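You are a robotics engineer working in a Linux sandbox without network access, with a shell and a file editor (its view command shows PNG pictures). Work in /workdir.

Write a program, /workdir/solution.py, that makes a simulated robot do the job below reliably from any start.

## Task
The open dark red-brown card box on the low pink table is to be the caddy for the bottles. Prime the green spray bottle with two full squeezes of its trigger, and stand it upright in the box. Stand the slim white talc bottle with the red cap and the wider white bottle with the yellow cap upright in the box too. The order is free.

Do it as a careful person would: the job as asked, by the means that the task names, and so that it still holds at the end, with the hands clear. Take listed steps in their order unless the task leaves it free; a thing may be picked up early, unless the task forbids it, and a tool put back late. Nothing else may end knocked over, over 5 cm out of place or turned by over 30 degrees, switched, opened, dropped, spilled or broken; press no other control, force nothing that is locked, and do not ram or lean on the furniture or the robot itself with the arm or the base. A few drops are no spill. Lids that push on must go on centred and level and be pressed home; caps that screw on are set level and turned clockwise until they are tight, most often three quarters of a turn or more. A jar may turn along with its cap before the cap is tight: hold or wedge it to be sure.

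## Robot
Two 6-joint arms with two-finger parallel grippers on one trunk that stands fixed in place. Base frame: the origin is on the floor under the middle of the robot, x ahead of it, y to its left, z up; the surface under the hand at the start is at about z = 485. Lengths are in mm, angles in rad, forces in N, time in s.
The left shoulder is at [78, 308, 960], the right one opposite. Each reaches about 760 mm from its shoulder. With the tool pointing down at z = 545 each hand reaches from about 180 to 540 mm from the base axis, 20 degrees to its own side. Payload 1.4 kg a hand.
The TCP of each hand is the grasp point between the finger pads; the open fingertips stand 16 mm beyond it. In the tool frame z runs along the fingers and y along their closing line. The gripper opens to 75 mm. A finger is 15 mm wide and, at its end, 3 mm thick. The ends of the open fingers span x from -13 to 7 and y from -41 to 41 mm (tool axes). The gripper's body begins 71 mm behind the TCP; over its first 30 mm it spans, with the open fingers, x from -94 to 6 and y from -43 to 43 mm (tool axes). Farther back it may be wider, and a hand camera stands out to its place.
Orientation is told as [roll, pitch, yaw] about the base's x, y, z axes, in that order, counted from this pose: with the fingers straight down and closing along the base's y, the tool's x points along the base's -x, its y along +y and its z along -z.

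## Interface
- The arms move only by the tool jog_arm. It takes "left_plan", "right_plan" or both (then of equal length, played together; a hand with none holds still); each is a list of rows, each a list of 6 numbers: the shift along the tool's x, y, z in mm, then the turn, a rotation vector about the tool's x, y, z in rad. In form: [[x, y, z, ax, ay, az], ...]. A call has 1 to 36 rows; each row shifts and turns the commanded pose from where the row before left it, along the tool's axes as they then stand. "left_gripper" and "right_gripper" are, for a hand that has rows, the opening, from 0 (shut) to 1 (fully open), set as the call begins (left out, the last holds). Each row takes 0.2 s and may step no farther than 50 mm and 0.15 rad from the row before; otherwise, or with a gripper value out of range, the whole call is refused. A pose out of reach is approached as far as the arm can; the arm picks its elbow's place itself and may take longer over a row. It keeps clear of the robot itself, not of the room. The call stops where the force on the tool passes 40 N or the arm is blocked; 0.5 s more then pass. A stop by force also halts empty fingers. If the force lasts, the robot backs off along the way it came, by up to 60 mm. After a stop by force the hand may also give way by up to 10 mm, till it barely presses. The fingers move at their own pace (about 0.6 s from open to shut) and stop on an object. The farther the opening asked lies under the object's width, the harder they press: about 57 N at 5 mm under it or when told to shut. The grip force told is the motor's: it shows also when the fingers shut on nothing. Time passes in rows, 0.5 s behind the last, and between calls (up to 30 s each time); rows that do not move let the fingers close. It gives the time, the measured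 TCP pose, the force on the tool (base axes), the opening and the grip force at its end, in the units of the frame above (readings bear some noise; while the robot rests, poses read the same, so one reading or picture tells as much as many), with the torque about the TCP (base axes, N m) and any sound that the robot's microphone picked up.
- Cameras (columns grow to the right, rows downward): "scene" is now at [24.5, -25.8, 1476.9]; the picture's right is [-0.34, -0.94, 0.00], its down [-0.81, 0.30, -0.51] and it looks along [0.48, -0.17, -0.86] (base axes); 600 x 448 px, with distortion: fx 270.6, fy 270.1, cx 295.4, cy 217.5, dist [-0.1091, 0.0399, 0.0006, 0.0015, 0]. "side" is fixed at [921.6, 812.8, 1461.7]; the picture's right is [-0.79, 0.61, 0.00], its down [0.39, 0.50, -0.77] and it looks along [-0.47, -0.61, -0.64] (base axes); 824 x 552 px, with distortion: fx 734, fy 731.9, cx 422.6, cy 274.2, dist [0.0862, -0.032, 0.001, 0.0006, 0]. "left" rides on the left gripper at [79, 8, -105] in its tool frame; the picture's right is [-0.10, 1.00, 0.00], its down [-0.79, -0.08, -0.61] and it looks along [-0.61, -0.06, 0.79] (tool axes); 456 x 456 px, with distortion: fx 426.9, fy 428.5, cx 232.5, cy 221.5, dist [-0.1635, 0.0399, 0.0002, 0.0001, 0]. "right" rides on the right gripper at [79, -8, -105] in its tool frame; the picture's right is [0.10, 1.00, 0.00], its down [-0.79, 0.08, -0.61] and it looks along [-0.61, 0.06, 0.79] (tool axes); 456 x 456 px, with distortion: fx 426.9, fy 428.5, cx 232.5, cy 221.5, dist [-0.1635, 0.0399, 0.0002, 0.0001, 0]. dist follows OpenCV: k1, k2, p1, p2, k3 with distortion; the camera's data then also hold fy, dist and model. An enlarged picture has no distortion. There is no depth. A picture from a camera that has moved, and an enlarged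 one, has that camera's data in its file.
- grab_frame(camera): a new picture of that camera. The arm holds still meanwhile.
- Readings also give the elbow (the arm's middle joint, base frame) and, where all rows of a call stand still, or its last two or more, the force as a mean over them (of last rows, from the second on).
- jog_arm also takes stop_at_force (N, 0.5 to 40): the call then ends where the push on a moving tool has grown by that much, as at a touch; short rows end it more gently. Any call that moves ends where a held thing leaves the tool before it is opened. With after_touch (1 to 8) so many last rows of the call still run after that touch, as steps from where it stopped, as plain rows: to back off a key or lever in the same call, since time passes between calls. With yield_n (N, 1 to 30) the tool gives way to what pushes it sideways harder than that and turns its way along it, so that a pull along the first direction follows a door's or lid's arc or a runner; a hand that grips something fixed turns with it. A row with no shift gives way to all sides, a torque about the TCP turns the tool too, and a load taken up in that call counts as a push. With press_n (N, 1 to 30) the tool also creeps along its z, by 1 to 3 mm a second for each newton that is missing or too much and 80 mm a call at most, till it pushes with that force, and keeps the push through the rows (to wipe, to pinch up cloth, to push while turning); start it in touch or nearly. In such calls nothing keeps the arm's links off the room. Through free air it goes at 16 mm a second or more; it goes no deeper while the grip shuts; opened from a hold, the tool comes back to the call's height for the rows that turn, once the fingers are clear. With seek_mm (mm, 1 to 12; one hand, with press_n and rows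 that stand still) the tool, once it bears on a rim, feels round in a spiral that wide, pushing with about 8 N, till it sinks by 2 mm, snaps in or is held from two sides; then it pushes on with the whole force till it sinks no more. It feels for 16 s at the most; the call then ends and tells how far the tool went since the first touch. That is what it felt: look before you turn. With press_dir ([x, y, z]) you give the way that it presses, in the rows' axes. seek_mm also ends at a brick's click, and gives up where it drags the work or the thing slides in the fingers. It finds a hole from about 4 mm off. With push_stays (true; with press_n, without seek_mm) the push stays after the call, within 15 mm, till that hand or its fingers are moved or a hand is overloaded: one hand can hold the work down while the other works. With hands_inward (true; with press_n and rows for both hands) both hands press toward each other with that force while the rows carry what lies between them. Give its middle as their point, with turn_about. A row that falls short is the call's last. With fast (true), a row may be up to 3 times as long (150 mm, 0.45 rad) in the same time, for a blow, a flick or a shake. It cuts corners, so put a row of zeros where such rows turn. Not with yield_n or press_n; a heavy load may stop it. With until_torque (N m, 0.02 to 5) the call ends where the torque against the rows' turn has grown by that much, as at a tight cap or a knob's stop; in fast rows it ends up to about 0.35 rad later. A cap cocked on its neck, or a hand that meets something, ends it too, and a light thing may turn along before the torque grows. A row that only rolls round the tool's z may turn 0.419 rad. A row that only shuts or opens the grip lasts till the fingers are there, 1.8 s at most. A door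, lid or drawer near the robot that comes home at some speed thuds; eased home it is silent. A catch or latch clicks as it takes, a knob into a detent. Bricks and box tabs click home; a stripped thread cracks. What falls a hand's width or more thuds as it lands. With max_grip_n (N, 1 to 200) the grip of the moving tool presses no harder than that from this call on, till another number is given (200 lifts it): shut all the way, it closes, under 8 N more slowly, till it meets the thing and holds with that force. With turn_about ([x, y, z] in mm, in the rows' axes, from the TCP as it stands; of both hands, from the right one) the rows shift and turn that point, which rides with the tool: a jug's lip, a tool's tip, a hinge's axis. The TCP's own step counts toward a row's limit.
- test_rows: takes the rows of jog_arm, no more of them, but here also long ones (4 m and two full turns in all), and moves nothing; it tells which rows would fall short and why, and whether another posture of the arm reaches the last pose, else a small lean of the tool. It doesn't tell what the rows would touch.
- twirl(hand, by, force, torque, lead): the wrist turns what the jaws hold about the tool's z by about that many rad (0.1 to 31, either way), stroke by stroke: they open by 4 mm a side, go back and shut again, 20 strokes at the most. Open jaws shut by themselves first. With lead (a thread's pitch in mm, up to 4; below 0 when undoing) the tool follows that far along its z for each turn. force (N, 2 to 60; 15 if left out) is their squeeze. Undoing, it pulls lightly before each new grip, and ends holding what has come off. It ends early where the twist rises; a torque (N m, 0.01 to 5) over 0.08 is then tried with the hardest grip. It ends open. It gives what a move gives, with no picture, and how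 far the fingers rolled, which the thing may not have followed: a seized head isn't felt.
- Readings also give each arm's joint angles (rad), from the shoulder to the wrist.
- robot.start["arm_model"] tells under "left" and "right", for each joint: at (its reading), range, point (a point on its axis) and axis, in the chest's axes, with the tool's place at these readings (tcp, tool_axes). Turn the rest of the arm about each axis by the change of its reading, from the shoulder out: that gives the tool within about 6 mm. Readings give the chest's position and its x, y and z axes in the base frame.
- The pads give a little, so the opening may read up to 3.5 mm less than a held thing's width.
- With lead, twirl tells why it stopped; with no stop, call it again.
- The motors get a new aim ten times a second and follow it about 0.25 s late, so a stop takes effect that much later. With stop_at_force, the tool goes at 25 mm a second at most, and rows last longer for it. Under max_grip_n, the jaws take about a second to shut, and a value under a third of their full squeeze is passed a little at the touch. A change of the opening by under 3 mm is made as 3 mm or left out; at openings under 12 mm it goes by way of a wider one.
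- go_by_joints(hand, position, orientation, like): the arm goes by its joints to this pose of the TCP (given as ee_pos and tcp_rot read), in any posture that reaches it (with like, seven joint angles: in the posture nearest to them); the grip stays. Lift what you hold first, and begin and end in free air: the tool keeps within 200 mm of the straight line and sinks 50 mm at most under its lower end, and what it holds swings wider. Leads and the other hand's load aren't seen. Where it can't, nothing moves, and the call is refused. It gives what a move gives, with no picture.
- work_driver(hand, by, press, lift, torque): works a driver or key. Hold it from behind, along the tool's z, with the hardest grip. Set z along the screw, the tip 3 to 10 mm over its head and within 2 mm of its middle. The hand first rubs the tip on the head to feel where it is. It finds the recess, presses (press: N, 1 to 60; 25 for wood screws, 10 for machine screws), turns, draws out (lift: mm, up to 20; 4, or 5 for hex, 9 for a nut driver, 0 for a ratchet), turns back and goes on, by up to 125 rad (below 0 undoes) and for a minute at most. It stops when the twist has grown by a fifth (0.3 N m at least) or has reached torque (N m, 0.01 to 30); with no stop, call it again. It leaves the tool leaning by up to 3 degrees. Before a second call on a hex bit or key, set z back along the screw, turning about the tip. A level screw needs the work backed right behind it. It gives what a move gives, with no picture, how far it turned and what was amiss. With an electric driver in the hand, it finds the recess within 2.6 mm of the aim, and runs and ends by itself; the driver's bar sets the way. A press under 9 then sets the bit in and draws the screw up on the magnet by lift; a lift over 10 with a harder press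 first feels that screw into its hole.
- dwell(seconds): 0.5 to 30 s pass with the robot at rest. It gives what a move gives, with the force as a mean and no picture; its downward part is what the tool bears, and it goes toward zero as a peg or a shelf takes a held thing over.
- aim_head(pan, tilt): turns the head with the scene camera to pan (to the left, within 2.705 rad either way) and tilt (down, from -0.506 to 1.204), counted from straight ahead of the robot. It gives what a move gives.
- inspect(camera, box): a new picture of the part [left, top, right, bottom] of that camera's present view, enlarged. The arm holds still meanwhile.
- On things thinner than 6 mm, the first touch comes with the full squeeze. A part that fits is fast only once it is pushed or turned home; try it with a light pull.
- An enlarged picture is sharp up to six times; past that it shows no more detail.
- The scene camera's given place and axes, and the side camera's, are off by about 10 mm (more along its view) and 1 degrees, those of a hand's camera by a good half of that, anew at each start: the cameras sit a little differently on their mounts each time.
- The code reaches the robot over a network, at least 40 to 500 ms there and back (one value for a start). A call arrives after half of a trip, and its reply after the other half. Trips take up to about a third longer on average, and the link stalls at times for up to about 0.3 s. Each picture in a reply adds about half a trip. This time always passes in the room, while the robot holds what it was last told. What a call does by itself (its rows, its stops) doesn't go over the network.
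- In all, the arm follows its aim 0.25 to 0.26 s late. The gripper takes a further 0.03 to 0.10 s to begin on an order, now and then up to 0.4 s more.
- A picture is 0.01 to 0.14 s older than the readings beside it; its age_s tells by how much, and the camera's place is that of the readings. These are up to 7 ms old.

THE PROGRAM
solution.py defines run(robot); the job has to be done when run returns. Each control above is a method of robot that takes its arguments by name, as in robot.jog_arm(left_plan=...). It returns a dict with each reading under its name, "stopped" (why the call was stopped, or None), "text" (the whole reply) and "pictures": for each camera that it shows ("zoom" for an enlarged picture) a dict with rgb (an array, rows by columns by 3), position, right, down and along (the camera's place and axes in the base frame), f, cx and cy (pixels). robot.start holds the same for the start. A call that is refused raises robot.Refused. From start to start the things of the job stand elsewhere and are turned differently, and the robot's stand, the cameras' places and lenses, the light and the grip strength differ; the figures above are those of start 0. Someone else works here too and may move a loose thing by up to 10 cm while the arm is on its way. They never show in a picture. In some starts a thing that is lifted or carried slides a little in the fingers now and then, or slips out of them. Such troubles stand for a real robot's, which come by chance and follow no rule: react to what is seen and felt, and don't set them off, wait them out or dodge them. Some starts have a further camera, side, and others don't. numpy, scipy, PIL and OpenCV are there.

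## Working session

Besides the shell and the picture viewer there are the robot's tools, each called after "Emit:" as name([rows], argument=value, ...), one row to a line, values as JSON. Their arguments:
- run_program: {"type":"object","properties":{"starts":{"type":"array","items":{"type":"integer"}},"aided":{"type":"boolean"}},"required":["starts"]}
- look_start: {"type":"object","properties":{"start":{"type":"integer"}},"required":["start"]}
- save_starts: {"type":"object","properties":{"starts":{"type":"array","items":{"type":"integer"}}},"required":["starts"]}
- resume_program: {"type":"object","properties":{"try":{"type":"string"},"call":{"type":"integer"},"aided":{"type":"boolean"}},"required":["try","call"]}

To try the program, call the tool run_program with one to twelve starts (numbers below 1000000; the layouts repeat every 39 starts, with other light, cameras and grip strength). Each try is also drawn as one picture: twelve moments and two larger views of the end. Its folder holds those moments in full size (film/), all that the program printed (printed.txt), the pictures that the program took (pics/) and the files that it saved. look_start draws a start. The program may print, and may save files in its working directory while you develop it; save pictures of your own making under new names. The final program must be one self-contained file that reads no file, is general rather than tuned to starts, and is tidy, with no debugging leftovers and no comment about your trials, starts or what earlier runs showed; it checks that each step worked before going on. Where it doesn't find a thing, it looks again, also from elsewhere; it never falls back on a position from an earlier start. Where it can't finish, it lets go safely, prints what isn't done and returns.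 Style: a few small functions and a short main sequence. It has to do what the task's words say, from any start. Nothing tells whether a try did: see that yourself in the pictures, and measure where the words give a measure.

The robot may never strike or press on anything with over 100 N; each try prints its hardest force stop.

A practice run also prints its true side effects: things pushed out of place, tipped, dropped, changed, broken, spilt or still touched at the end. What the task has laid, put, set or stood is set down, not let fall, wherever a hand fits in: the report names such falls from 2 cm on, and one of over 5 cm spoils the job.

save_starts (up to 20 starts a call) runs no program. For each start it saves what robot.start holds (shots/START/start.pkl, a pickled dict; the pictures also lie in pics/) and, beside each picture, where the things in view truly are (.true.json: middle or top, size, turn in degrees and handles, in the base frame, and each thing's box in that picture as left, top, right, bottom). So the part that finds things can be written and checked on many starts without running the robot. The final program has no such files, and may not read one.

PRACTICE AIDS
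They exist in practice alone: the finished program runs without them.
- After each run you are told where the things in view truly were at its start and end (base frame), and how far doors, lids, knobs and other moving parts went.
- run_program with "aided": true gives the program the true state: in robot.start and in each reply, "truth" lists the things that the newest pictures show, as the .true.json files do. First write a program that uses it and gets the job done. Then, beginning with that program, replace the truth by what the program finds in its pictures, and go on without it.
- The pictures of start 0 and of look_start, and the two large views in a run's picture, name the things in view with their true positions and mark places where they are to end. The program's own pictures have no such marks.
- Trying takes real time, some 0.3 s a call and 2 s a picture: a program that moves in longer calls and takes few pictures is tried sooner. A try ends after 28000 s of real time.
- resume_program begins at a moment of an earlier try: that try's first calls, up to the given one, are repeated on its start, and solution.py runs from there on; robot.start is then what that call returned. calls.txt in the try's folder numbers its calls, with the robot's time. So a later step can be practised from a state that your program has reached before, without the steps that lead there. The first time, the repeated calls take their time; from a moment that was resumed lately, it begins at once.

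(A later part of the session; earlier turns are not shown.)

```bash
cd /workdir && cat src/hand.py
```

```text
# ---------------------------------------------------------------- one hand

ERROR_SPREAD = np.diag([0.015, 0.015, 0.02, 0.045, 0.045, 0.045, 15, 15, 5]) ** 2
ERROR_DRIFT = np.diag([0.002, 0.002, 0.002, 0.005, 0.005, 0.005, 2, 2, 1.2]) ** 2
FRICTION = np.array([0.003, 0.01, 0.004, 0.004, 0.005, 0.004])
GIVE_UNDER_SPRAY = np.array([0, 0.07, 0.11, 0.53, 0.55, 0]) / 1000  # rad for each mm of lever
BRISK, SLOW = 40, 14


class Hand:
    """One arm with its gripper and camera. Its error is six joint offsets and a shift, learnt from the pictures."""

    def __init__(self, robot, side):
        self.robot, self.side = robot, side
        self.reading, self.gap = read_pose(robot.start, side), robot.start[side + "_finger_gap"]
        self.aim, self.drag = self.reading, np.zeros(6)
        self.error, self.doubt, self.learnt_at = np.zeros(9), ERROR_SPREAD, self.q
        self.camera = inv(self.reading) @ View(robot.start["pictures"][side]).pose
        self.finger_maps, self.mount = 0, np.eye(4)
        self.load = self.hold = None
        self.mishaps = []
        self.rest = pose([330, 1.4 * BASE[side][1], 920], TOOL_DOWN)

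    def joints(self, T):
        return inverse(self.side, pose(-self.error[6:]) @ T) - self.error[:6]

    def tool(self, q, change=0):
        error = self.error + change
        return pose(error[6:]) @ forward(self.side, q + error[:6])

    @property
    def q(self):
        return inverse(self.side, self.reading)

    @property
    def pose(self):
        return self.tool(self.q)

    def reach(self, poses):
        """Joint angles for poses; where a joint is at its end, the position is kept rather than the turn."""
        wanted, weights = self.joints(poses), np.array([1, 1, 1, 40, 40, 40])
        q = wanted.clip(LOW, HIGH)
        for _ in range(4 if (q != wanted).any() else 0):
            tool = self.tool(q)
            slopes = np.stack([step_between(tool, self.tool(q + change)) * weights / 1e-4 for change in 1e-4 * np.eye(6)], -1)
            slopes *= ((q > LOW) & (q < HIGH))[..., None, :]
            change = np.linalg.pinv(slopes) @ (step_between(tool, poses) * weights)[..., None]
            q = (q + change[..., 0].clip(-0.2, 0.2)).clip(LOW, HIGH)
        return q

    def levers(self, q):
        """By how many mm each joint lifts the hand for a rad."""
        return np.stack([(self.tool(q + change) - self.tool(q))[..., 2, 3] / 1e-4 for change in 1e-4 * np.eye(6)], -1)

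    def borne(self):
        """The joint angles that the arm has to be told to stay where it is with its load."""
        return self.q + self.drag + (self.load == "spray") * GIVE_UNDER_SPRAY * self.levers(self.q)

    def jog(self, rows, **options):
        """Play rows, and keep account of the pose that the arm has been told."""
        for part in np.split(np.array(rows, float), range(36, len(rows), 36)):
            reply = self.robot.jog_arm(**{self.side + "_plan": part.tolist()}, **options)
            self.reading, self.gap = read_pose(reply, self.side), reply[self.side + "_finger_gap"]
            cut_short = reply["stopped"] or "out of reach" in reply["text"]
            self.aim = forward(self.side, self.borne()) if cut_short or not self.load else reduce(stepped, part, self.aim)
            require(not reply["stopped"], f"the {self.side} arm was stopped: {reply['stopped']}")
            if cut_short:
                break

    def grip(self, gap, force=200, aside=0):
        """Set the fingers' gap, while the hand moves aside along their closing line."""
        rows = [[0, aside / 2, 0, 0, 0, 0]] * 2 + [[0] * 6] * (5 if gap == 0 else 2)
        self.jog(rows, max_grip_n=force, **{self.side + "_gripper": gap / 75})

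    def line(self, A, B):
        """Joint angles along the straight way between two poses, as far as the joints go."""
        return self.reach(stepped(A, np.linspace(0, 1, 20)[:, None] * step_between(A, B)))

    def sweeps(self, first, last):
        """Joint angles on an easy arc between two postures and, if there is one, on an arc that steadies the load."""
        path = np.linspace(first, last, 50)
        yield path
        if self.load:
            poses = self.tool(path)
            axis = (poses @ self.hold)[:, :3, 2]
            wanted = np.linspace(axis[0], axis[-1], len(path))
            poses[:, :3, :3] = turn(np.cross(axis, wanted / norm(wanted, axis=1, keepdims=True))) @ poses[:, :3, :3]
            path = self.joints(poses)
            if np.abs(path - path.clip(LOW, HIGH)).max() < SPARE_RANGE and np.abs(np.diff(path, axis=0)).max() < 0.2:
                yield path

    def lean(self, poses):
        """How far from upright a held bottle would be at these poses of the hand."""
        return np.arccos(np.clip((poses @ self.hold)[..., 2, 2], -1, 1)) if self.load else np.zeros(len(poses))

    def carried(self):
        """The balls that cover the held bottle, in the tool's frame."""
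        return np.c_[apply(self.hold, BALLS[self.load][:, :3]), BALLS[self.load][:, 3]] if self.load else ()

    def follow(self, path, pace):
        """Run along a path of joint angles, the command leading by what the load and the joints' friction take up."""
        sag, commands = inverse(self.side, self.aim) - self.q - self.drag, []
        for q, change in zip(path, np.diff(path, axis=0, prepend=[self.q])):
            self.drag = (self.drag + 1.5 * change).clip(-FRICTION, FRICTION)
            commands.append(q + sag + self.drag)
        if apart(self.tool(commands[-1]), self.tool(path[-1])) > 62:
            # An arm that ends far behind its command counts as blocked, so friction is left to hold it up.
            self.drag = -FRICTION * np.tanh(sag / 0.02)
            commands.append(path[-1] + sag + self.drag)
        self.command(commands, pace)

    def take_up(self, name, hold):
        """Begin to bear a bottle that the fingers have shut on."""
        self.load, self.hold = name, hold
        self.command([self.q + 0.8 * (self.borne() - self.q)], SLOW)

    def relax(self):
        """Take the command back to where the arm is, so that it bears no load and won't spring up without one."""
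        self.drag = np.zeros(6)
        self.command([self.q], SLOW / 2)

    def command(self, path, pace):
        """Tell the arm a path of joint angles, easing in and out, at up to pace mm a row."""
        path = np.vstack([inverse(self.side, self.aim), np.clip(path, LOW - SPARE_RANGE, HIGH + SPARE_RANGE)])
        steps = step_between(forward(self.side, path[:-1]), forward(self.side, path[1:]))
        effort = np.r_[0, np.maximum(norm(steps[:, :3], axis=1), 330 * norm(steps[:, 3:], axis=1)).cumsum()] / pace
        eased = effort[-1] * (1 - np.cos(np.linspace(0, np.pi, int(1.6 * effort[-1]) + 2))) / 2
        poses = forward(self.side, np.stack([np.interp(eased, effort, q) for q in path.T], 1))
        self.jog(step_between(poses[:-1], poses[1:]))

    def slide(self, goal, within=2.0):
        """Go straight to the goal, then make up for what the soft joints fall short of it."""
        goal = self.tool(self.reach(goal))
        for count in range(6):
            if apart(self.pose, goal) < within + 0.6 * count:
                break
            self.follow(self.line(self.pose, goal), SLOW)

    def lower(self, goal):
        """Sink in steps toward the goal until the hand follows no more, and give how far above the goal that was."""
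        short = 0.0
        for count in range(40):
            height = self.pose[2, 3] - goal[2, 3]
            step = 10 if height > 22 else 4
            self.follow(self.line(self.pose, pose(UP * (height - step)) @ goal), SLOW)
            sunk = height - (self.pose[2, 3] - goal[2, 3])
            short = short + step - sunk if count and sunk < 0.6 * step else 0
            if short > 1.3 * step or height - sunk < -25:
                break
        self.relax()
        return self.pose[2, 3] - goal[2, 3]

    def view(self):
        """A picture from the hand's camera, whose seat is checked against the open fingertips in it."""
        view = View(self.robot.grab_frame(camera=self.side)["pictures"][self.side])
        self.reading, view.pose = view.pose @ inv(self.camera), self.camera
        if self.gap > 73:
            self.finger_maps = self.finger_maps + finger_edges(view)
            self.mount = mount_correction(view, self.finger_maps)
        view.pose = self.mount @ self.camera
        jaw = JAW - [0, (75 - self.gap) / 2, 0]
        view.hide(jaw, jaw * [1, -1, 1], PALM)
        view.pose = self.pose @ view.pose
        return view

    def check_hold(self, view):
        """See whether the held bottle has slid down or clearly swung between the pads, and blank it out of the view."""
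        T, hinge, pads = self.pose @ self.hold, self.pose[:3, 1], self.pose[:3, 3]
        slide, swing = np.r_[12 * T[:3, 2], 0, 0, 0], 0.2 * np.r_[np.cross(hinge, centre_of(T, self.load) - pads), hinge]
        spread = np.diag([1.5, 1.5, 1.5, 0.01, 0.01, 0.01]) ** 2 + np.outer(slide, slide)
        slid, swung = track(view, self.load, T, spread), track(view, self.load, T, spread + np.outer(swing, swing))
        found = swung if swung.match > slid.match + 0.11 else slid
        if found.match > CLEAR_MATCH:
            self.hold = inv(self.pose) @ found.pose
        view.hide(*(apply(self.pose @ self.hold, part) for _, part in SHAPES[self.load]))

    def sight(self, name, T, astray):
        """Look for a thing that should be near T. Learn the arm's error from it and give its pose, or None."""
        view, centre, before = self.view(), centre_of(T, name), self.pose
        if self.load:
            self.check_hold(view)
        carried = inv(before) @ pose(centre)
        effect = np.stack([step_between(self.tool(self.q, change) @ carried, pose(centre)) / 1e-4
                           for change in 1e-4 * np.eye(9)], 1)
        doubt = self.doubt + ERROR_DRIFT * (1 + 5 * min(norm(self.q - self.learnt_at), 1.5))
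        spread = effect @ doubt @ effect.T + looseness(name, T, astray)
        found = track(view, name, T, spread)
        if found.match < LEAST_MATCH or found.move @ inv(spread) @ found.move > 30:
            return None
        gain = doubt @ effect.T @ inv(spread)
        self.error, self.doubt = self.error + gain @ found.move, doubt - gain @ (spread - found.spread) @ gain.T
        self.learnt_at = self.q
        return resting(self.pose @ inv(before) @ found.pose, name, lowest(T, name))
```

```bash
cd /workdir && cat src/plan.py
```

```text
# ---------------------------------------------------------------- choosing grasps, places and paths

# Upright prisms with rounded corners: middle x and z, half sizes, corner radius.
BULK = {
    "talc": [(0, 55, 0, 0, 55, 15)],
    "wide": [(0, 52, 0, 0, 52, 24), (0, 120, 0, 0, 16, 14)],
    "spray": [(0, 60, 14.5, 0, 60, 26), (-8, 170, 36, 0, 55, 14)],
    "box": [(0, 25, 73.5, 81, 25, 1.5)],
    "flask": [(0, 117, 0, 0, 117, 36)],
    "posy": [(0, 162, 0, 0, 46, 92), (0, 113, 0, 0, 113, 64)],
    "trunk": [(0, 860, 140, 410, 53, 30), (0, 420, 110, 380, 420, 10)],
    "shoulder": [(0, 130, 0, 0, 200, 75)],
    "other arm": [(-100, 200, 120, 0, 220, 110)],
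}
# Balls (x, y, z, radius) that cover a shut finger, the rest of the hand, and each bottle below the fingers.
FINGER_BALLS = np.array([(0, 1.5, 10, 6), (-4, 1.5, -4, 8), (-2, 4, -24, 8), (-26, 3, -22, 8), (-4, 11, -48, 11),
                         (-30, 10, -46, 12), (-58, 5, -48, 11), (-45, 8, -72, 16), (-10, 8, -72, 15)])
BODY_BALLS = np.array([(x, y, -86, 17) for x in (-79, -9) for y in (-28, 0, 28)] + [
    (-44, 0, -112, 40), (-44, 0, -166, 44), (15, 0, -128, 22), (52, 0, -125, 22), (88, 0, -116, 28)], float)
BALLS = {"talc": np.array([(0, 0, z, 15) for z in (12, 40, 66, 96)], float),
         "wide": np.array([(0, 0, z, 24) for z in (20, 50, 80)], float),
         "spray": np.array([(x, 0, z, 26) for z in (22, 66) for x in (-15, 15)] + [(0, 0, 125, 22), (-40, 0, 185, 20)], float)}
BOX_INSIDE, BOX_FLOOR, WALL_GAP = np.array([72.0, 79.5]), 4.0, 14.0
AMPLE, WRIST_JOINTS = np.array([0.1, 0.1, 0.15, 0.08, 0.1, 0.1]), np.array([0, 0, 0, 1, 1, 1])
CAMERA = np.array([79.0, 0.0, -105.0])
STAND_OFF, HOVER = 100, pose(75 * UP)
RELAY, TOO_DEAR = 10, 60

Grasp = namedtuple("Grasp", "pose away width opening cost askew")
Step = namedtuple("Step", "action name hand grasp spin place")


def distance_to(name, T, points):
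    x, y, z = np.tensordot(T[:3, :3].T, points - T[:3, 3], (1, -1))
    distances = []
    for mid_x, mid_z, half_x, half_y, half_z, radius in BULK[name]:
        ahead, aside = abs(x - mid_x) - half_x, abs(y) - half_y
        across = np.hypot(ahead.clip(0), aside.clip(0)) + np.maximum(ahead, aside).clip(None, 0)
        distances.append(np.maximum((abs(across) if name == "box" else across) - radius, abs(z - mid_z) - half_z))
    return np.min(distances, 0)


def penalty(margin, ample):
    """1 for an ample margin, growing steeply as it shrinks."""
    return (ample / np.maximum(margin, ample / 100)) ** 2


def grasps(height, width, opening, tilts, headings=(0,), x=0, short=0, slant=0, cost=0, askew=0):
    """Ways to put the pads on a point of a thing, with the tool's pose told in the thing's frame."""
    return [Grasp(pose([x, 0, height], tool_axes(*np.radians([heading, tilt]))) @ pose([5, 0, -short]),
                  np.array([slant, 0, -1]), width, opening, cost + (abs(tilt - 18) / 60) ** 2, askew)
            for heading in headings for tilt in tilts]


TILTS, LOW_TILTS = (-60, -45, -30, -15, 0, 15, 30, 40, 50, 60, 70), (30, 40, 50, 60, 70, 80)
GRASPS = {
    "talc": grasps(86, 30, 58, TILTS) + grasps(99, 30, 58, LOW_TILTS, short=3, cost=2)
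    + grasps(80, 30, 50, (-65, 55, 65, 75), short=7, cost=2),
    "wide": grasps(79, 45, 75, TILTS) + grasps(126, 28, 58, LOW_TILTS, short=3, cost=2),
    "spray": grasps(210, 22, 75, TILTS, (0, 180), slant=0.6, askew=12)
    + grasps(148, 28, 48, (-85, -72, -55), (-90, -60, -30, 0, 30, 60, 90), short=3, cost=22, askew=1e4)
    + grasps(150, 28, 48, (67, 78, 90), (90, 108, 180, 252, 270), short=3, cost=22, askew=1e4),
}
PINCHES = [grasp for height, tilt, cost in ((159, -85, 0), (159, -75, 0), (155, -63, 8), (155, 78, 1), (159, 90, 0))
           for grasp in grasps(height, 62, 75, [tilt], (90, -90), x=-14.5, short=7, cost=cost)]
# Turns about its axis by which a bottle may be put or taken; shutting on the spray's flat head turns it into line.
SPINS = {name: np.radians(np.arange(0, 360, 10 if name in ROUND else 360)) for name in BOTTLES}
TAKING_SPINS = SPINS | {"spray": np.radians([0, -15, 15, -30, 30, -45, 45])}


def spun(places, spins):
    return places[..., None, :, :] @ pose(rotation=about("z", spins))


class Layout:
    """The things on the table. It puts a cost on poses of the hands among them: the less room, the dearer."""

    def __init__(self, hands, things, spots, verge):
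        self.hands, self.things, self.spots, self.verge = hands, things, np.array(spots), verge
        self.fence = ConvexHull([(0, 0), (100, 150), (100, -300), *spots]).equations

    def clearance(self, hand, q, opening, ignore=None, carried=()):
        """The least gap between the arm and the things, the robot itself or the unknown room round the table."""
        finger = FINGER_BALLS + [0, opening / 2, 0, 0]
        balls = np.array([*finger, *finger * [1, -1, 1, 1], *BODY_BALLS, *carried])
        elbow, wrist, _ = arm_joints(hand.side, q)
        forearm = wrist[:, None] + np.array([[0], [0.25], [0.5]]) * (elbow - wrist)[:, None]
        points, as_read = (np.concatenate([apply(T, balls[:, :3]), forearm], 1) for T in (hand.tool(q), forward(hand.side, q)))
        other = next(other for other in self.hands if other is not hand)
        body = {"trunk": np.eye(4), "shoulder": pose(BASE[hand.side]), "other arm": pose(other.rest[:3, 3])}
        inside = self.verge - (points[..., :2] @ self.fence[:, :2].T + self.fence[:, 2]).max(-1)
        gaps = [points[..., 2] - TABLE, np.maximum(inside, points[..., 2] - TABLE - 320)]
        gaps += [distance_to(name, T, points) for name, T in self.things.items() if name != ignore]
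        gaps += [distance_to(name, T, as_read) for name, T in body.items()]
        return (np.min(gaps, 0) - np.r_[balls[:, 3], 42, 38, 38]).min(-1)

    def cost(self, hand, stages, ignore=None, carried=(), ample=18):
        """The cost of the worst of some stages: poses, the fingers' opening and how far the wrist may fall short."""
        joints = [hand.joints(poses) for poses, _, _ in stages]
        strain = np.max([penalty(np.minimum(q - LOW, HIGH - q) + slack * WRIST_JOINTS, AMPLE).max(-1)
                         for q, (_, _, slack) in zip(joints, stages)], 0)
        crowding = np.zeros_like(strain)
        for q, (_, opening, _) in zip(joints, stages):
            able = strain + crowding < TOO_DEAR
            crowding[able] = np.maximum(crowding[able], penalty(self.clearance(hand, q[able], opening, ignore, carried), ample))
        return strain + crowding + 0.15 * (joints[0][..., 4:] ** 2).sum(-1)

    def grasp_cost(self, hand, name, grasp, poses):
        """The cost of coming to these poses along the fingers, and of rising from them with the bottle."""
        stages = [(poses @ pose(grasp.away * STAND_OFF * share), grasp.opening, 0.1 * share) for share in (0, 0.5, 1)]
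        cost = self.cost(hand, stages + [(poses, grasp.width, 0), (HOVER @ poses, grasp.width, 0.03)], name)
        if name == "spray" and grasp.width < 40 and (able := cost < TOO_DEAR).any():
            cost[able] += (hand.levers(hand.joints(poses[able])) ** 2 @ GIVE_UNDER_SPRAY / 58) ** 8
        return cost + 5 * sum(norm((poses - T) * [100, 100, 100, 1], axis=(-2, -1)) < 70 for T in hand.mishaps)

    def grasp_costs(self, name, places, choice, spins):
        """By place, hand, grasp and spin."""
        places = spun(places, spins)
        return np.array([[self.grasp_cost(hand, name, grasp, places @ grasp.pose) + grasp.cost + grasp.askew * spins ** 2
                          for grasp in choice] for hand in self.hands]).transpose(2, 0, 1, 3)

    def viewpoint(self, hand, point, lowest=0):
        """A pose from which the hand's camera sees the point well, past the fingers and what they hold."""
        heading, tilt, distance, aside = grid(np.radians(np.arange(0, 360, 15)), np.radians(np.arange(-30, 61, 10)),
                                              np.arange(280, 600, 50), (-0.27, 0.27) if hand.load else (0,))
        axes = tool_axes(heading, tilt)
        seen = CAMERA + distance[:, None] * (np.array([-0.42, 0, 0.9]) + np.outer(aside, [0, 1, 0]))
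        poses = pose(point - (axes @ seen[..., None])[..., 0], axes)
        cost = self.cost(hand, [(poses, 75, 0)], None, hand.carried(), 50) + (distance / 250) ** 2 + ((tilt + 0.15) / 0.6) ** 2
        sight_line = point + np.linspace(0.25, 1, 12)[:, None, None] * (apply(poses, CAMERA[None])[:, 0] - point)
        for name, T in {**self.things, "trunk": np.eye(4)}.items():
            cost += 4 * (1 - distance_to(name, T, sight_line).min(0) / 50).clip(0, 2) * (norm(T[:2, 3] - point[:2]) > 20)
        return poses[np.argmin(cost + 12 * hand.lean(poses) ** 2 + np.maximum(lowest - poses[:, 2, 3], 0))]

    def way(self, hand, goal):
        """Paths of joint angles to the goal, each with its least room: up and out as far as need be, across and down."""
        start, ways = hand.pose, []
        for level, least_x in zip(*grid(np.arange(min(start[2, 3], goal[2, 3]), 1000, 30), (0, 330, 420))):
            above_start, above_goal = (pose(np.maximum(T[:3, 3], [least_x, -np.inf, level]), T[:3, :3]) for T in (start, goal))
            rise, sink = hand.line(start, above_start), hand.line(above_goal, goal)
            for across in hand.sweeps(rise[-1], sink[0]):
                q = np.vstack([rise, across, sink])
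                steps = norm(np.diff(q, axis=0) * [400, 400, 300, 200, 200, 60], axis=1)
                room = self.clearance(hand, q, hand.gap, None, hand.carried())
                unease = 1 + 60 * np.exp(-room / 14) + 6 * hand.lean(hand.tool(q)) ** 2
                ways.append(((steps + (steps / 20) ** 2) @ unease[1:], room, (rise, across, sink)))
        _, room, paths = min(ways, key=lambda way: way[0])
        require(room.min() > min(room[0], room[-1], 5) - 10, f"the {hand.side} hand has no free way")
        return zip(paths, map(np.min, np.split(room, [len(paths[0]), -len(paths[2])])))

    def gaps(self, name, places, ignore):
        """The least gap between a bottle at each of the places and the other things."""
        points = apply(places, BALLS[name][:, :3])
        gaps = [distance_to(other, T, points) - BALLS[name][:, 3] for other, T in self.things.items() if other not in ignore]
        return np.min(gaps, (0, 2), initial=500) if gaps else np.full(len(places), 500)

    def slots(self, name, last):
        """Places in the box and their costs; all but the last bottle keep near the walls."""
        radius = BALLS[name][0, 3]
        x, y, yaw = grid(*np.outer(BOX_INSIDE - radius - WALL_GAP, np.linspace(-1, 1, 9 if name == "spray" else 5)),
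                         np.radians(np.arange(0, 360, 22.5 if name == "spray" else 360)))
        places = pose(np.c_[x, y, BOX_FLOOR + 0 * x], about("z", yaw))
        walls = (BOX_INSIDE - np.abs(apply(places, BALLS[name][:2, :3])[..., :2])).min(1) - radius
        places = self.things["box"] @ places
        cost = penalty(walls.min(1), 22) + penalty(self.gaps(name, places, [name, "box"]), 22)
        cost += 0 if last else (walls.sum(1) - 2 * WALL_GAP) / 3
        best = np.argsort(cost)[:min(400, (cost < 40).sum())]
        return places[best], cost[best]

    def stations(self, name):
        """Free places on the table, between where things stood, at which a bottle can be taken anew."""
        fence = ConvexHull(self.spots, qhull_options="QJ").equations
        x, y, yaw = grid(*(np.arange(low, high, 45) for low, high in zip(self.spots.min(0), self.spots.max(0))),
                         np.radians(np.arange(0, 360, 30 if name == "spray" else 360)))
        places = pose(np.c_[x, y, TABLE + 0 * x], about("z", yaw))
        places = places[((np.c_[x, y] @ fence[:, :2].T + fence[:, 2]).max(1) < -5) & (x > 290)]
        if "box" in self.things:
            places = places[(np.abs((inv(self.things["box"]) @ places)[:, :2, 3]) > BOX_INSIDE).any(1)]
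        cost = penalty(self.gaps(name, places, [name]), 35)
        return places[cost < 4], cost[cost < 4]

    def step(self, action, name, costs, place=None):
        hand, grasp, spin = np.unravel_index(np.argmin(costs), costs.shape)
        choice = PINCHES if action == "prime" else GRASPS[name]
        return Step(action, name, self.hands[hand], choice[grasp], pose(rotation=about("z", TAKING_SPINS[name][spin])), place)

    def routes(self, name, take, put, to_prime, stations, fees):
        """By slot, the costs of going on from where the bottle is and by way of each station; also those of the grips."""
        places = np.vstack([self.things[name][None], stations])
        grip = np.vstack([take.min(-1)[None], self.grasp_costs(name, stations, GRASPS[name], SPINS[name]).min(-1)])
        onward, pinch = (grip + put[:, None]).min((2, 3)), None
        if to_prime:
            pinch = self.grasp_costs(name, places, PINCHES, SPINS[name]) + 2 * TOO_DEAR * (places[:, 2:3, 2:3, None] < PLUMB)
            relayed = (grip[1:] + (fees + onward[:, 1:])[..., None, None]).min(1, initial=np.inf)
            onward = pinch.min((1, 2, 3)) + (grip + np.minimum(put, relayed)[:, None]).min((2, 3))
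        return onward + np.r_[0, fees + (grip[0] + grip[1:]).min((1, 2))], grip, pinch

    def ways_in(self, name, last, to_prime):
        """The cheapest ways to get a bottle to some different slots: cost, slot and first step."""
        (slots, slot_cost), (stations, fees) = self.slots(name, last), self.stations(name)
        take = self.grasp_costs(name, self.things[name][None], GRASPS[name], TAKING_SPINS[name])[0]
        put = self.grasp_costs(name, slots, GRASPS[name], SPINS[name]).min(-1) + slot_cost[:, None, None]
        costs, grip, pinch = self.routes(name, take, put, to_prime, stations[:0], fees[:0])
        if costs.min(initial=np.inf) > (24 if last else 14):
            costs, grip, pinch = self.routes(name, take, put, to_prime, stations, fees + RELAY)
        ways = []
        for slot in np.argsort(costs.min(1)):
            via = np.argmin(costs[slot])
            if costs[slot, via] < 1.5 * TOO_DEAR and all(norm(slots[slot, :2, 3] - way[1][:2, 3]) > 45 for way in ways):
                if via:
                    step = self.step("shift", name, take + grip[via, ..., None], stations[via - 1])
                elif to_prime:
                    step = self.step("prime", name, pinch[0])
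                else:
                    step = self.step("stow", name, take + put[slot, ..., None], inv(self.things["box"]) @ slots[slot])
                ways.append((costs[slot, via], slots[slot], step))
        return ways[:1 if last else 4]

    def plan(self, names, to_prime, bound=np.inf):
        """The cost of a good order and arrangement for the bottles that are left, and its first step."""
        best = (min(bound, 2 * TOO_DEAR * len(names)), None)
        for name in names:
            others = [other for other in names if other != name]
            for cost, slot, step in self.ways_in(name, not others, to_prime and name == "spray"):
                if cost + 3 * len(others) < best[0]:
                    after = Layout(self.hands, {**self.things, name: slot}, self.spots, self.verge)
                    cost += after.plan(others, to_prime, best[0] - cost)[0]
                    best = (cost, step) if cost < best[0] - 1e-6 else best
                if best[1] and best[0] < 14 * len(names):
                    return best
        return best
```

```bash
cd /workdir && cat src/job.py
```

```text
# ---------------------------------------------------------------- the job

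SQUEEZES, ROUNDS = 2, 16
UNDER_THE_TRUNK = [(220, -200), (190, -300), (240, 40)]
ELSEWHERE = [(380, -320), (300, 250), (500, -100), (550, 250)]
VERGES = 125, 200


class Job:
    """What is known of the table and what has been done so far, with the steps that do the rest."""

    def __init__(self, robot):
        self.robot, self.hands = robot, [Hand(robot, side) for side in BASE]
        self.things, self.spots, self.verge, self.head_error = {}, [], VERGES[0], None
        self.squeezes, self.stowed, self.upset = 0, set(), set()
        self.unsearched, self.last_pick = {"flask"}, None

    @property
    def layout(self):
        return Layout(self.hands, self.things, self.spots, self.verge)

    def travel(self, hand, goal):
        for path, room in self.layout.way(hand, goal):
            if np.ptp(path, axis=0).max() > 0.01:
                hand.follow(path, np.clip(room, 1.5 * SLOW, BRISK))
                require(apart(hand.pose, hand.tool(path[-1])) < 45, f"the {hand.side} hand doesn't get where it should")
                hand.slide(hand.tool(path[-1]), within=6)

    def park(self, but=None):
        for hand in self.hands:
            if hand is not but and apart(hand.pose, hand.rest) > 50:
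                self.travel(hand, hand.rest)

    def face(self, point, hand=None, lowest=0):
        """Bring a hand, the nearer one unless told, to a good viewpoint on the point; give that hand."""
        hand = hand or self.hands[int(point[1] < 100)]
        self.park(but=hand)
        self.travel(hand, self.layout.viewpoint(hand, np.asarray(point, float), lowest))
        return hand

    def sees(self, hand, name, astray=3):
        """Whether the hand's camera finds the thing about where it should be; if so, its pose is updated."""
        T = hand.sight(name, self.things[name], astray)
        if T is not None:
            self.things[name] = T
        return T is not None

    def finds(self, hand, name):
        """The same, from a good viewpoint."""
        return self.sees(self.face(centre_of(self.things[name], name), hand), name)

    def overview(self):
        """The head camera's view of the table, its place corrected by how large the box looks."""
        self.park()
        self.robot.aim_head(pan=0, tilt=1.15)
        camera = self.robot.start["pictures"]["scene"]
        middle, half = np.array([camera["cx"], camera["cy"]]), camera["f"] * np.array([0.66, 0.49])
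        box = np.r_[np.maximum(middle - half, 0), np.minimum(middle + half, camera["rgb"].shape[1::-1])]
        view = View(self.robot.inspect(camera="scene", box=box.astype(int).tolist())["pictures"]["zoom"])
        view.hide(PLATE)
        if self.head_error is None and (found := detect(view, "box", next(stances("box")))):
            self.head_error = (TABLE - found.pose[2, 3]) / view.pose[2, 2]
        view.pose = view.pose @ pose([0, 0, self.head_error or 0])
        return view

    def note(self, name, T):
        self.things[name] = T
        if all(norm(T[:2, 3] - other) > 20 for other in self.spots):
            self.spots.append(T[:2, 3])

    def pin_down(self, name, view):
        """Settle where and how a thing stands from this view and a second, near one; forget it if it isn't there."""
        spotted = list(spot(view, name))
        guesses = spotted + [self.things[name]] if name in self.things else spotted
        if not guesses:
            return
        self.things[name] = guesses[0]
        hand = self.face(np.mean([centre_of(T, name) for T in guesses], 0))
        views = view, hand.view()
        self.things[name] = max(guesses + list(spot(views[1], name)), key=lambda T: likelihood(views, name, T))
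        if self.sees(hand, name, astray=20):
            self.note(name, self.things[name])
            if upright(self.things[name]):
                self.upset.discard(name)
        else:
            del self.things[name]

    def survey(self):
        """Map the table with the head camera, and with the hands' cameras where that doesn't do."""
        view, needed = self.overview(), {"box", *BOTTLES}
        seen = {name: next(spot(view, name), None) for name in SHAPES} | {"posy": detect_posy(view)}
        standing = {name: T for name, T in seen.items() if T is not None and upright(T)}
        for name, T in standing.items():
            self.note(name, T)
        for hand in self.hands:
            if hand.doubt is ERROR_SPREAD and "box" in standing:
                require(self.finds(hand, "box"), "the box isn't where it was")
        for name in sorted(needed - set(standing) | self.upset):
            if name in self.upset or name not in self.things or not self.finds(None, name):
                self.pin_down(name, view)
        for points, sought in ((UNDER_THE_TRUNK, needed | self.unsearched), (ELSEWHERE, needed)):
            for x, y in points:
                if missing := sought - set(self.things):
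                    view = self.face([x, y, TABLE + 100], lowest=TABLE + 350).view()
                    for name in sorted(missing):
                        self.pin_down(name, view)
        self.unsearched = set()

    def left_over(self):
        """The bottles that haven't been set down in the box, or don't stand there any more."""
        return [name for name in BOTTLES if name not in self.stowed or not {name, "box"} <= set(self.things) or not upright(self.things[name])
                or np.any(np.abs((inv(self.things["box"]) @ self.things[name])[:2, 3]) > BOX_INSIDE)]

    def next_step(self):
        """The first step of a plan for the bottles that are left; if need be, one in the box is moved for them."""
        known = [name for name in BOTTLES if {name, "box"} <= set(self.things)]
        names = [name for name in known if name in self.left_over()]
        for more in [[]] + [[name] for name in known if names and name not in names]:
            for self.verge in VERGES:
                if step := self.layout.plan(names + more, self.squeezes < SQUEEZES)[1]:
                    return step
        return None

    def target(self, step):
        """The hand's pose for the step's grasp, on the bottle as it was last seen."""
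        return self.things[step.name] @ step.spin @ step.grasp.pose

    def approach(self, step):
        """Come to within sight and a straight way of the grasp."""
        hand, name, grasp = step.hand, step.name, step.grasp
        require(self.finds(hand, name), f"the {TITLES[name]} isn't where it was")
        cost = self.layout.grasp_cost(hand, name, grasp, self.target(step)[None])[0]
        require(cost < 2 * TOO_DEAR, f"the {TITLES[name]} is out of reach that way")
        self.travel(hand, self.target(step) @ pose(grasp.away * STAND_OFF))

    def close_in(self, step, astray=3):
        """Bring the open fingers round the bottle, looking at it on the way."""
        hand, name, grasp = step.hand, step.name, step.grasp
        for back in (45, 0):
            require(self.sees(hand, name, astray), f"the {TITLES[name]} isn't where it was")
            if back:
                hand.grip(grasp.opening)
            goal = self.target(step) @ pose(grasp.away * back)
            hand.slide(goal, within=1.5)
            miss = step_between(goal, hand.pose)
            require(norm(miss[:3]) < 6 and norm(miss[3:]) < 0.1 + back / 500, f"the hand doesn't get to the {TITLES[name]}")

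    def back_out(self, hand, away):
        hand.slide(hand.pose @ pose(away * STAND_OFF), within=8)
        hand.grip(75)

    def squeeze(self, hand):
        """Press the trigger home and let it go, the hand giving way so that the finger behind the collar stays put."""
        tailward = np.sign(dot(hand.pose[:3, 1], self.things["spray"][:3, 0]))
        hand.grip(65)
        hand.grip(0, force=30, aside=6 * tailward)
        pressed = hand.gap
        hand.grip(75, aside=-6 * tailward)
        require(40 < pressed < 55, f"the trigger wasn't pressed home: the fingers stopped {pressed:.0f} mm apart")

    def prime(self, step):
        self.approach(step)
        while self.squeezes < SQUEEZES:
            self.close_in(step, astray=10 if self.squeezes else 3)
            self.squeeze(step.hand)
            self.squeezes += 1
            self.back_out(step.hand, step.grasp.away)

    def pick(self, step):
        hand, name, grasp = step.hand, step.name, step.grasp
        self.approach(step)
        self.close_in(step)
        miss = step_between(self.target(step), hand.pose) * [1, 0, 1, 0, 1, 0]
        hand.grip(0)
        require(abs(hand.gap - grasp.width) < 6, f"the fingers didn't get the {TITLES[name]}")
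        self.last_pick, lifted = grasp, HOVER @ hand.pose
        self.stowed.discard(name)
        del self.things[name]
        hand.take_up(name, inv(stepped(grasp.pose, miss)))
        hand.slide(lifted, within=8)

    def hover(self, hand, places, fees=0):
        """Carry the bottle to above the one of these places that suits the arm best, and give that place."""
        places = spun(places, SPINS[hand.load])
        costs = self.layout.grasp_cost(hand, hand.load, self.last_pick, places @ inv(hand.hold))
        require(costs.min(initial=np.inf) < 2 * TOO_DEAR, f"there is no room to put the {TITLES[hand.load]} down")
        costs += np.reshape(fees, (-1, 1)) + norm(places[..., :2, 3] - hand.pose[:2, 3], axis=-1) / 50
        place = places.reshape(-1, 4, 4)[np.argmin(costs)]
        self.travel(hand, HOVER @ place @ inv(hand.hold))
        return place

    def hover_over_box(self, hand, slot):
        """The same for a slot of the box, or for another one if that has turned out much harder to reach."""
        box, (others, fees) = self.things["box"], self.layout.slots(hand.load, last=False)
        return inv(box) @ self.hover(hand, np.vstack([box @ slot[None], others]), np.r_[0, fees + TOO_DEAR / 2])

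    def set_down(self, hand, place, leeway=30):
        name, goal = hand.load, place @ inv(hand.hold)
        hand.slide(HOVER @ goal, within=3)
        require(-20 < hand.lower(goal) < leeway, f"the {TITLES[name]} didn't come down where it should")
        hand.grip(self.last_pick.opening)
        hand.load, self.things[name] = None, place
        self.back_out(hand, self.last_pick.away)
        require(self.sees(hand, name, astray=8), f"the {TITLES[name]} doesn't stand where it was put")

    def shift(self, step):
        self.pick(step)
        place = self.hover(step.hand, step.place[None])
        step.hand.check_hold(step.hand.view())
        self.set_down(step.hand, place)

    def stow(self, step):
        hand = step.hand
        self.pick(step)
        slot = self.hover_over_box(hand, step.place)
        if not self.sees(hand, "box"):
            require(self.finds(hand, "box"), "the box isn't where it was")
            slot = self.hover_over_box(hand, step.place)
        self.set_down(hand, self.things["box"] @ slot)
        self.stowed.add(step.name)

    def do(self, step):
        """Carry a step out. After a failure the bottle is looked at closely, and that grasp is less liked."""
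        tried = self.target(step)
        try:
            getattr(self, step.action)(step)
        except (Trouble, self.robot.Refused):
            step.hand.mishaps.append(tried)
            step.hand.doubt = ERROR_SPREAD
            self.upset.add(step.name)
            raise

    def let_go(self):
        """Stand a held bottle on the table, and draw the hands away from the things."""
        for hand in self.hands:
            if hand.load:
                hand.grip(0)
            if hand.load and hand.gap > 12:
                hand.slide(pose(40 * UP) @ hand.pose, within=8)
                hand.check_hold(hand.view())
                self.set_down(hand, self.hover(hand, *self.layout.stations(hand.load)), leeway=80)
            hand.load = None
            if hand.gap < 73 or hand.pose[2, 3] < TABLE + 260:
                hand.grip(min(hand.gap + 25, 75))
                self.back_out(hand, -UP)

    def report(self):
        if self.squeezes < SQUEEZES:
            print(f"Not done: the spray bottle has had {self.squeezes} of its {SQUEEZES} squeezes.")
        for name in self.left_over():
            print(f"Not done: the {TITLES[name]} hasn't been stood in the box.")


def attempt(robot, action):
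    """Whether the action ran through; what went wrong is printed."""
    try:
        action()
    except (Trouble, robot.Refused) as trouble:
        print("Trouble:", trouble)
        return False
    return True


def run(robot):
    job = Job(robot)
    for _ in range(ROUNDS):
        if attempt(robot, job.let_go) and attempt(robot, job.survey):
            step = job.next_step()
            if step is None:
                break
            attempt(robot, lambda: job.do(step))
    if attempt(robot, job.let_go):
        attempt(robot, job.park)
    job.report()
```

```bash
cd /workdir && cat src/vis.py
```

```text
def rings(*levels):
    """Corner points of a round convex part, from (height, radius) or (height, half length, half width)."""
    a = np.linspace(0, 2 * np.pi, 24, endpoint=False)
    return np.vstack([np.c_[r[0] * np.cos(a), r[-1] * np.sin(a), z + 0 * a] for z, *r in levels])


def slab(half_width, *outline):
    return np.array([[x, y, z] for x, z in outline for y in (-half_width, half_width)], float)


# Each thing as convex parts with their colours; the first part is the one by which it is spotted.
SHAPES = {
    "talc": [("red", rings((90, 15), (108.5, 15), (110, 13.5))), ("white", rings((0, 14), (2, 15), (90, 15)))],
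    "wide": [("yellow", rings((118, 14), (134, 14), (136, 12))), ("white", rings((110, 11), (118, 11))),
             ("white", rings((0, 22), (3, 24), (84, 24), (94, 21), (110, 11)))],
    "box": [("maroon", slab(82.5, (-75, 0), (75, 0), (75, 50), (-75, 50)))],
    "flask": [("salmon", rings((0, 31), (185, 32))), ("white", rings((185, 32), (202, 30), (230, 30), (234, 27)))],
    "spray": [("green", rings((0, 37, 23), (4, 40.5, 26), (78, 40.5, 26), (95, 36, 24), (138, 13.3, 13.3))),
              ("green", rings((138, 13.3), (161, 13.3))),
              ("orange", rings((161, 16.3), (180, 16.3))), ("orange", rings((180, 10.5), (192, 10.5))),
              ("orange", slab(6, (-41, 201), (-32, 199), (-38.5, 175), (-46, 176))),
              ("orange", slab(6, (-46, 176), (-38.5, 175), (-38, 155), (-43.5, 155))),
              ("orange", slab(7, (-57.5, 206), (-43.5, 206), (-43.5, 220), (-57.5, 220))),
              ("white", slab(11, (-43.5, 202), (-17, 197), (-17, 225), (-43.5, 225))),
              ("white", slab(11, (-17, 197), (15, 189), (15, 225), (-17, 225))),
              ("white", slab(11, (15, 189), (35, 181), (40.5, 186), (36, 212), (22, 225), (15, 225)))],
}
TITLES = {"talc": "talc bottle", "wide": "wide bottle", "spray": "spray bottle", "box": "box"}
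LYING_HEIGHT = {"talc": 15, "wide": 24, "spray": 26}
BOTTLES, ROUND = ("wide", "talc", "spray"), ("talc", "wide", "flask")
LEAST_MATCH, CLEAR_MATCH, PLUMB = 0.3, 0.44, 0.97
FINGER = np.array([[-26, 37.5, -10], [-15.5, 37.5, 3], [-4.3, 37.5, 14], [5.5, 37.5, 14.5], [5.5, 39, 15],
                   [5.5, 40.4, 15], [5.5, 42.8, 1], [5.5, 45.2, -11], [5.5, 49, -20]])
JAW = np.vstack([FINGER, [[-80, 37.5, -71], [5.5, 37.5, -71], [5.5, 62, -71]]])
PALM, PLATE = slab(60, (-94, -71), (6, -71), (-94, -90), (6, -90)), slab(410, (-100, 893), (150, 893))

Fit = namedtuple("Fit", "pose move spread match")


def centre_of(T, name):
    return apply(T, np.vstack([part for _, part in SHAPES[name]])).mean(0)


def upright(T):
    return T[2, 2] > PLUMB


def outline(view, corners):
    """Those corners of a convex part that lie on its outline, in their order."""
    return corners[cv2.convexHull(view.project(corners).astype(np.float32), returnPoints=False)[:, 0]]


def fill(image, view, corners, value=1):
    return cv2.fillConvexPoly(image, view.project(outline(view, corners)).round().astype(np.int32), int(value))


def paint(view, name, T):
    """For each pixel, the number of the thing's colour that should show there."""
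    labels = np.zeros_like(view.hidden)
    for colour, part in sorted(SHAPES[name], key=lambda entry: -norm(apply(T, entry[1]).mean(0) - view.pose[:3, 3])):
        fill(labels, view, apply(T, part), 1 + list(view.masks).index(colour))
    return labels


def sample(image, pixels):
    pixels = pixels.astype(np.float32)
    return cv2.remap(image, pixels[..., 0], pixels[..., 1], cv2.INTER_LINEAR, borderMode=cv2.BORDER_REPLICATE)


def rim(view, name, T):
    """Points on the visible outlines of the thing's colours, with their normals in the picture and their colours."""
    points, normals, colours = [], [], []
    for colour, part in SHAPES[name]:
        corners = outline(view, apply(T, part))
        sides = np.roll(view.project(corners), -1, 0) - view.project(corners)
        ends = np.r_[0, norm(sides, axis=1).cumsum()]
        side, share = np.divmod(np.interp(np.arange(0, ends[-1], 3), ends, np.arange(len(ends))), 1)
        side = side.astype(int) % len(sides)
        points.append(corners[side] + share[:, None] * (np.roll(corners, -1, 0) - corners)[side])
        normals.append(sides[side, ::-1] * [1, -1] / (norm(sides[side], axis=1, keepdims=True) + 1e-9))
        colours += [list(view.masks).index(colour)] * len(side)
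    points, normals, colours = np.vstack(points), np.vstack(normals), np.array(colours)
    pixels, labels = view.project(points), paint(view, name, T)
    inner, outer = ((pixels + way * normals).round().astype(int).clip(0, np.array(labels.shape[::-1]) - 1).T[::-1] for way in (-2, 2))
    shown = (labels[tuple(inner)] == colours + 1) & (labels[tuple(outer)] != colours + 1) & (view.hidden[tuple(outer)] == 0)
    return points[shown], normals[shown], colours[shown]


def edges(view, pixels, normals, colours, steps):
    """For each rim point and each step along its normal, how much it looks like the edge of that colour."""
    def across(image, way, aside=0):
        return sample(image, (pixels + aside * normals[:, ::-1] * [1, -1])[:, None] + (steps + way)[:, None] * normals[:, None])

    change = norm(sum(across(view.tones, 1.2, aside) - across(view.tones, -1.2, aside) for aside in (-2, 0, 2)), axis=2) / 3
    peak = change >= np.maximum(np.roll(change, 1, 1), np.roll(change, -1, 1))
    inside, outside = np.zeros((2,) + change.shape)
    for index, (colour, mask) in enumerate(view.masks.items()):
        if (own := colours == index).any():
            inside[own] = np.maximum(across(mask, -2), across(mask, -3.5))[own]
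            outside[own] = across(mask, 3)[own] * (colour != "white")
    return peak * change ** 2 / (change ** 2 + 0.06 ** 2) * (0.15 + 0.85 * inside) * (1 - 0.6 * outside)


def align(view, name, T, reach):
    """The shift across the view, by reach at most, at which the thing's colours match best."""
    depth = max(view.depth(centre_of(T, name)), 50)
    pad = int(np.clip(reach * view.K[0, 0] / depth / 2, 1, 110))
    score, labels = np.zeros((2 * pad + 1,) * 2, np.float32), paint(view, name, T)[::2, ::2]
    for index, (colour, mask) in enumerate(view.masks.items()):
        inside = (labels == index + 1).astype(np.uint8)
        if colour != "white" and inside.any():
            x, y, width, height = cv2.boundingRect(grow(inside, 3))
            template = (2.0 * inside - grow(inside, 3))[y:y + height, x:x + width] / np.sqrt(inside.sum() + 10)
            window = np.pad(mask[::2, ::2], pad)[y:y + height + 2 * pad, x:x + width + 2 * pad]
            score += cv2.matchTemplate(window.astype(np.float32), template.astype(np.float32), cv2.TM_CCORR)
    away = np.linspace(-1, 1, 2 * pad + 1) ** 2
    where = cv2.minMaxLoc((score + 0.01) * (1 - 0.15 * (away + away[:, None])))[3]
    return view.pose[:3, :2] @ (2.0 * (np.array(where) - pad)) * depth / view.K[0, 0]


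def fit(view, name, T, spread, shift, rounds=((5, 4, 3), (3, 2, 1.5), (1.5, 1.2, 1.2))):
    """Move the thing until its outline lies on edges of the picture; spread is the covariance of that move.

    Gives the pose, the move (shift and turn about the thing's centre), its covariance and how well it all matches.
    """
    centre, move = centre_of(T, name), np.r_[shift, 0, 0, 0]
    grain = max(1, 0.6 * view.K[0, 0] / max(view.depth(centre), 50))

    def moved():
        return pose(centre + move[:3], turn(move[3:])) @ pose(-centre) @ T

    for tolerances in grain * np.array(rounds):
        points, normals, colours = rim(view, name, moved())
        if len(points) < 12:
            return Fit(T, move, spread, 0.0)
        pixels, steps, first = view.project(points), np.arange(-4, 4, 0.2) * tolerances[0], move
        evidence = edges(view, pixels, normals, colours, steps)
        white = colours == list(view.masks).index("white")
        share = np.where(white, 1 / (white.sum() + 20), 1 / ((~white).sum() + 20))
        share /= share.sum()
        nudges = [axis for axis in np.eye(3)] + [np.cross(axis, points - centre - move[:3]) for axis in np.eye(3)]
        J = np.stack([dot(view.project(points + 1e-3 * nudge) - pixels, normals) / 1e-3 for nudge in nudges], 1)
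        for tolerance in np.repeat(tolerances, 2):
            offsets = steps - (J @ (move - first))[:, None]
            votes = evidence * np.exp(-0.5 * (offsets / tolerance) ** 2)
            weights = min(len(points) / 3, 30) * share / (votes.sum(1) + 0.2) / grain ** 2
            information = J.T @ (J * (weights * votes.sum(1))[:, None]) + inv(spread)
            move = move + np.linalg.solve(information, J.T @ (weights * dot(votes, offsets)) - np.linalg.solve(spread, move))
    return Fit(moved(), move, inv(information), share @ votes.max(1))


def looseness(name, T, astray):
    """The covariance of the pose of a thing that may be this far astray on the table."""
    lean = 0.003 if name == "box" else 0.02 if upright(T) else 0.1
    return np.diag([astray, astray, 1.5 if upright(T) else 4, lean, lean, min(astray / 100, 0.2)]) ** 2


def merit(found, spread):
    return found.match - found.move @ inv(spread) @ found.move / 200


def track(view, name, T, spread):
    """The fit of a thing that is expected at T, begun there and where its colours are, whichever is better."""
    shifts = np.zeros(3), align(view, name, T, 4 * np.sqrt(spread[:3, :3].diagonal().max()))
    return max((fit(view, name, T, spread, shift) for shift in shifts), key=lambda found: merit(found, spread))


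def likelihood(views, name, T):
    """How well these views bear a pose out; one in which it is hidden says nothing either way."""
    spread = looseness(name, T, 8)
    fits = [track(view, name, T, spread) for view in views]
    return 0.2 * upright(T) + sum(merit(found, spread) - 0.4 for found in fits if found.match)


def in_work_area(point):
    return 40 < point[0] < 800 and abs(point[1]) < 540


def stances(name):
    """The ways in which the thing can stand, then those of lying and of leaning, with its foot over the origin."""
    yaws = np.radians(np.arange(0, 360, 15))
    yield pose(TABLE * UP, about("z", yaws[:1 if name in ROUND else 12 if name == "box" else None]))
    for leans in ([90], [70, 45]) if name in BOTTLES else ():
        yaw, lean = grid(yaws, np.radians(leans if name in ROUND else np.r_[leans, np.negative(leans)]))
        yield pose(np.outer(TABLE + LYING_HEIGHT[name] * abs(np.sin(lean)), UP), about("z", yaw) @ about("x", lean))


def detect(view, name, choice):
    """The best fit of the thing in one of these stances anywhere in the view, as far off as its size says, or None."""
    colour, part = SHAPES[name][0]
    count, labels = cv2.connectedComponents(grow(view.masks[colour], 3))
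    seeds = []
    for pixels in (np.argwhere((labels == label) & (view.masks[colour] > 0))[:, ::-1] for label in range(1, count)):
        for stance in choice if len(pixels) > 20 else ():
            middle = apply(stance, part).mean(0)
            T = pose(view.at_height(pixels.mean(0), middle[2]) - middle) @ stance
            area = cv2.contourArea(view.project(outline(view, apply(T, part))).astype(np.float32))
            if in_work_area(T[:3, 3]) and 0.12 * area < len(pixels) < 2 * area:
                ray, spread = (T[:3, 3] - view.pose[:3, 3]) * 0.02, looseness(name, T, 30)
                spread[:3, :3] += np.outer(ray, ray)
                shift = align(view, name, T, 30)
                seeds.append((fit(view, name, T, spread, shift, [(3,)]).match, T, spread, shift))
    fits = [fit(view, name, *seed[1:]) for seed in sorted(seeds, key=lambda seed: -seed[0])[:6]]
    return max((found for found in fits if found.match > CLEAR_MATCH and stands_out(view, name, found.pose)),
               key=lambda found: found.match, default=None)


def stands_out(view, name, T):
    """Whether enough of the thing is in view, with the table or the box round it rather than more of its colour."""
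    inside = (paint(view, name, T) > 0).astype(np.uint8)
    border = (grow(inside, 10) > grow(inside, 3)) & (view.hidden == 0)
    hull = view.project(outline(view, apply(T, np.vstack([part for _, part in SHAPES[name]]))))
    return ((inside > view.hidden).sum() > 0.4 * cv2.contourArea(hull.astype(np.float32)) and border.any()
            and (view.masks["pale"] | view.masks["maroon"])[border].mean() > 0.3
            and view.masks[SHAPES[name][0][0]][border].mean() < 0.15)


def spot(view, name):
    """Poses on the table that the thing may have by this view: standing, lying and leaning."""
    for choice in stances(name):
        if found := detect(view, name, choice):
            centre = centre_of(found.pose, name)
            level = view.at_height(view.project(centre), centre[2] - lowest(found.pose, name) + TABLE)
            yield resting(pose(level - centre) @ found.pose, name, TABLE)


def lowest(T, name):
    return min(apply(T, part)[:, 2].min() for _, part in SHAPES[name])


def resting(T, name, floor):
    """The pose set on a floor, and plumb if it nearly is, about the thing's middle."""
    centre = centre_of(T, name)
    if upright(T):
        T = pose(centre, turn(np.cross(T[:3, 2], UP))) @ pose(-centre) @ T
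    return pose((floor - lowest(T, name)) * UP) @ T


def detect_posy(view):
    """The pose of the densest patch of grey-green petals on the table, or None."""
    light = np.log(view.grey)
    busy = np.abs(light - cv2.GaussianBlur(light, (0, 0), 3)).clip(0, 0.25) * view.masks["leaf"]
    scale = view.K[0, 0] / (view.pose[2, 3] - TABLE - 165)
    density = cv2.GaussianBlur(busy, (0, 0), 35 * scale)
    for index in np.argsort(-density[::2, ::2], axis=None)[:3000]:
        row, column = 2 * np.array(np.unravel_index(index, density[::2, ::2].shape))
        if density[row, column] > 0.03 and in_work_area(view.at_height((column, row), TABLE + 165)):
            patch = np.argwhere(cv2.GaussianBlur(busy, (0, 0), 7 * scale) > 0.45 * density[row, column])
            row, column = patch[norm(patch - [row, column], axis=1) < 105 * scale].mean(0)
            return pose(view.at_height((column, row), TABLE + 165) - 165 * UP)
    return None


def edge_directions(image):
    """For each pixel, twice the angle of the edge there as a vector, which is no longer than 1 for a clear edge."""
    across, down = (np.atleast_3d(cv2.Sobel(image, -1, *order)) for order in ((1, 0), (0, 1)))
    doubled = np.dstack([(across ** 2 - down ** 2).sum(2), (2 * across * down).sum(2)])
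    return doubled / (norm(doubled, axis=2, keepdims=True) + 0.25 ** 2)


def finger_edges(view):
    """For each open finger, how well its outline shows at each shift from where the view expects it."""
    maps, seen = [], edge_directions(view.tones)
    for mirror in ([1, -1, 1], [1, 1, 1]):
        drawn = np.zeros(np.array(view.grey.shape) * 4, np.uint8)
        cv2.fillPoly(drawn, [(view.project(FINGER * mirror) * 4 + 1.5).round().astype(np.int32)], 255)
        drawn = cv2.resize(drawn, None, fx=0.25, fy=0.25, interpolation=cv2.INTER_AREA).astype(np.float32) / 1000
        u, v = view.project(FINGER[4] * mirror).round().astype(int)
        template = edge_directions(cv2.GaussianBlur(drawn, (0, 0), 1))[v - 8:v + 55, u - 45:u + 45]
        maps.append(cv2.matchTemplate(seen[v - 58:v + 105, u - 95:u + 95], template, cv2.TM_CCORR))
    return np.array(maps)


def finger_shifts(maps):
    """The two fingers' shifts, which differ little, that the maps bear out best."""
    maps, best = maps / np.abs(maps).max(), []
    for wider, askew in zip(*grid(np.arange(-32, 33, 2), np.arange(-14, 15, 2))):
        _, score, _, (u, v) = cv2.minMaxLoc(maps[0] + np.roll(maps[1], (-askew, -wider), (0, 1)))
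        best.append((score - 0.03 * ((wider / 12) ** 2 + (askew / 5) ** 2), [(u, v), (u + wider, v + askew)]))
    places = np.indices(maps.shape[1:])[::-1]
    near = np.abs(places - np.reshape(max(best)[1], (2, 2, 1, 1))).max(1) <= 4
    weights = near * np.exp(25 * maps.astype(float)) + 1e-12
    return np.einsum("fvu,avu->fa", weights, places) / weights.sum((1, 2))[:, None] - 50


def mount_correction(view, maps):
    """The move of the hand camera, in the tool's frame, that puts both fingertips where the maps show them."""
    tips = FINGER[4] * np.array([[1, -1, 1], [1, 1, 1]])
    seen, origin = view.project(tips) + finger_shifts(maps), view.pose[:3, 3]

    def moved(x):
        return pose(origin + x[:3], turn(x[3:])) @ pose(-origin)

    def errors(x):
        return np.r_[(view.project(apply(inv(moved(x)), tips)) - seen).ravel(), x[:3] / 5, x[3:] / 0.008]

    return moved(least_squares(errors, np.zeros(6)).x)
```

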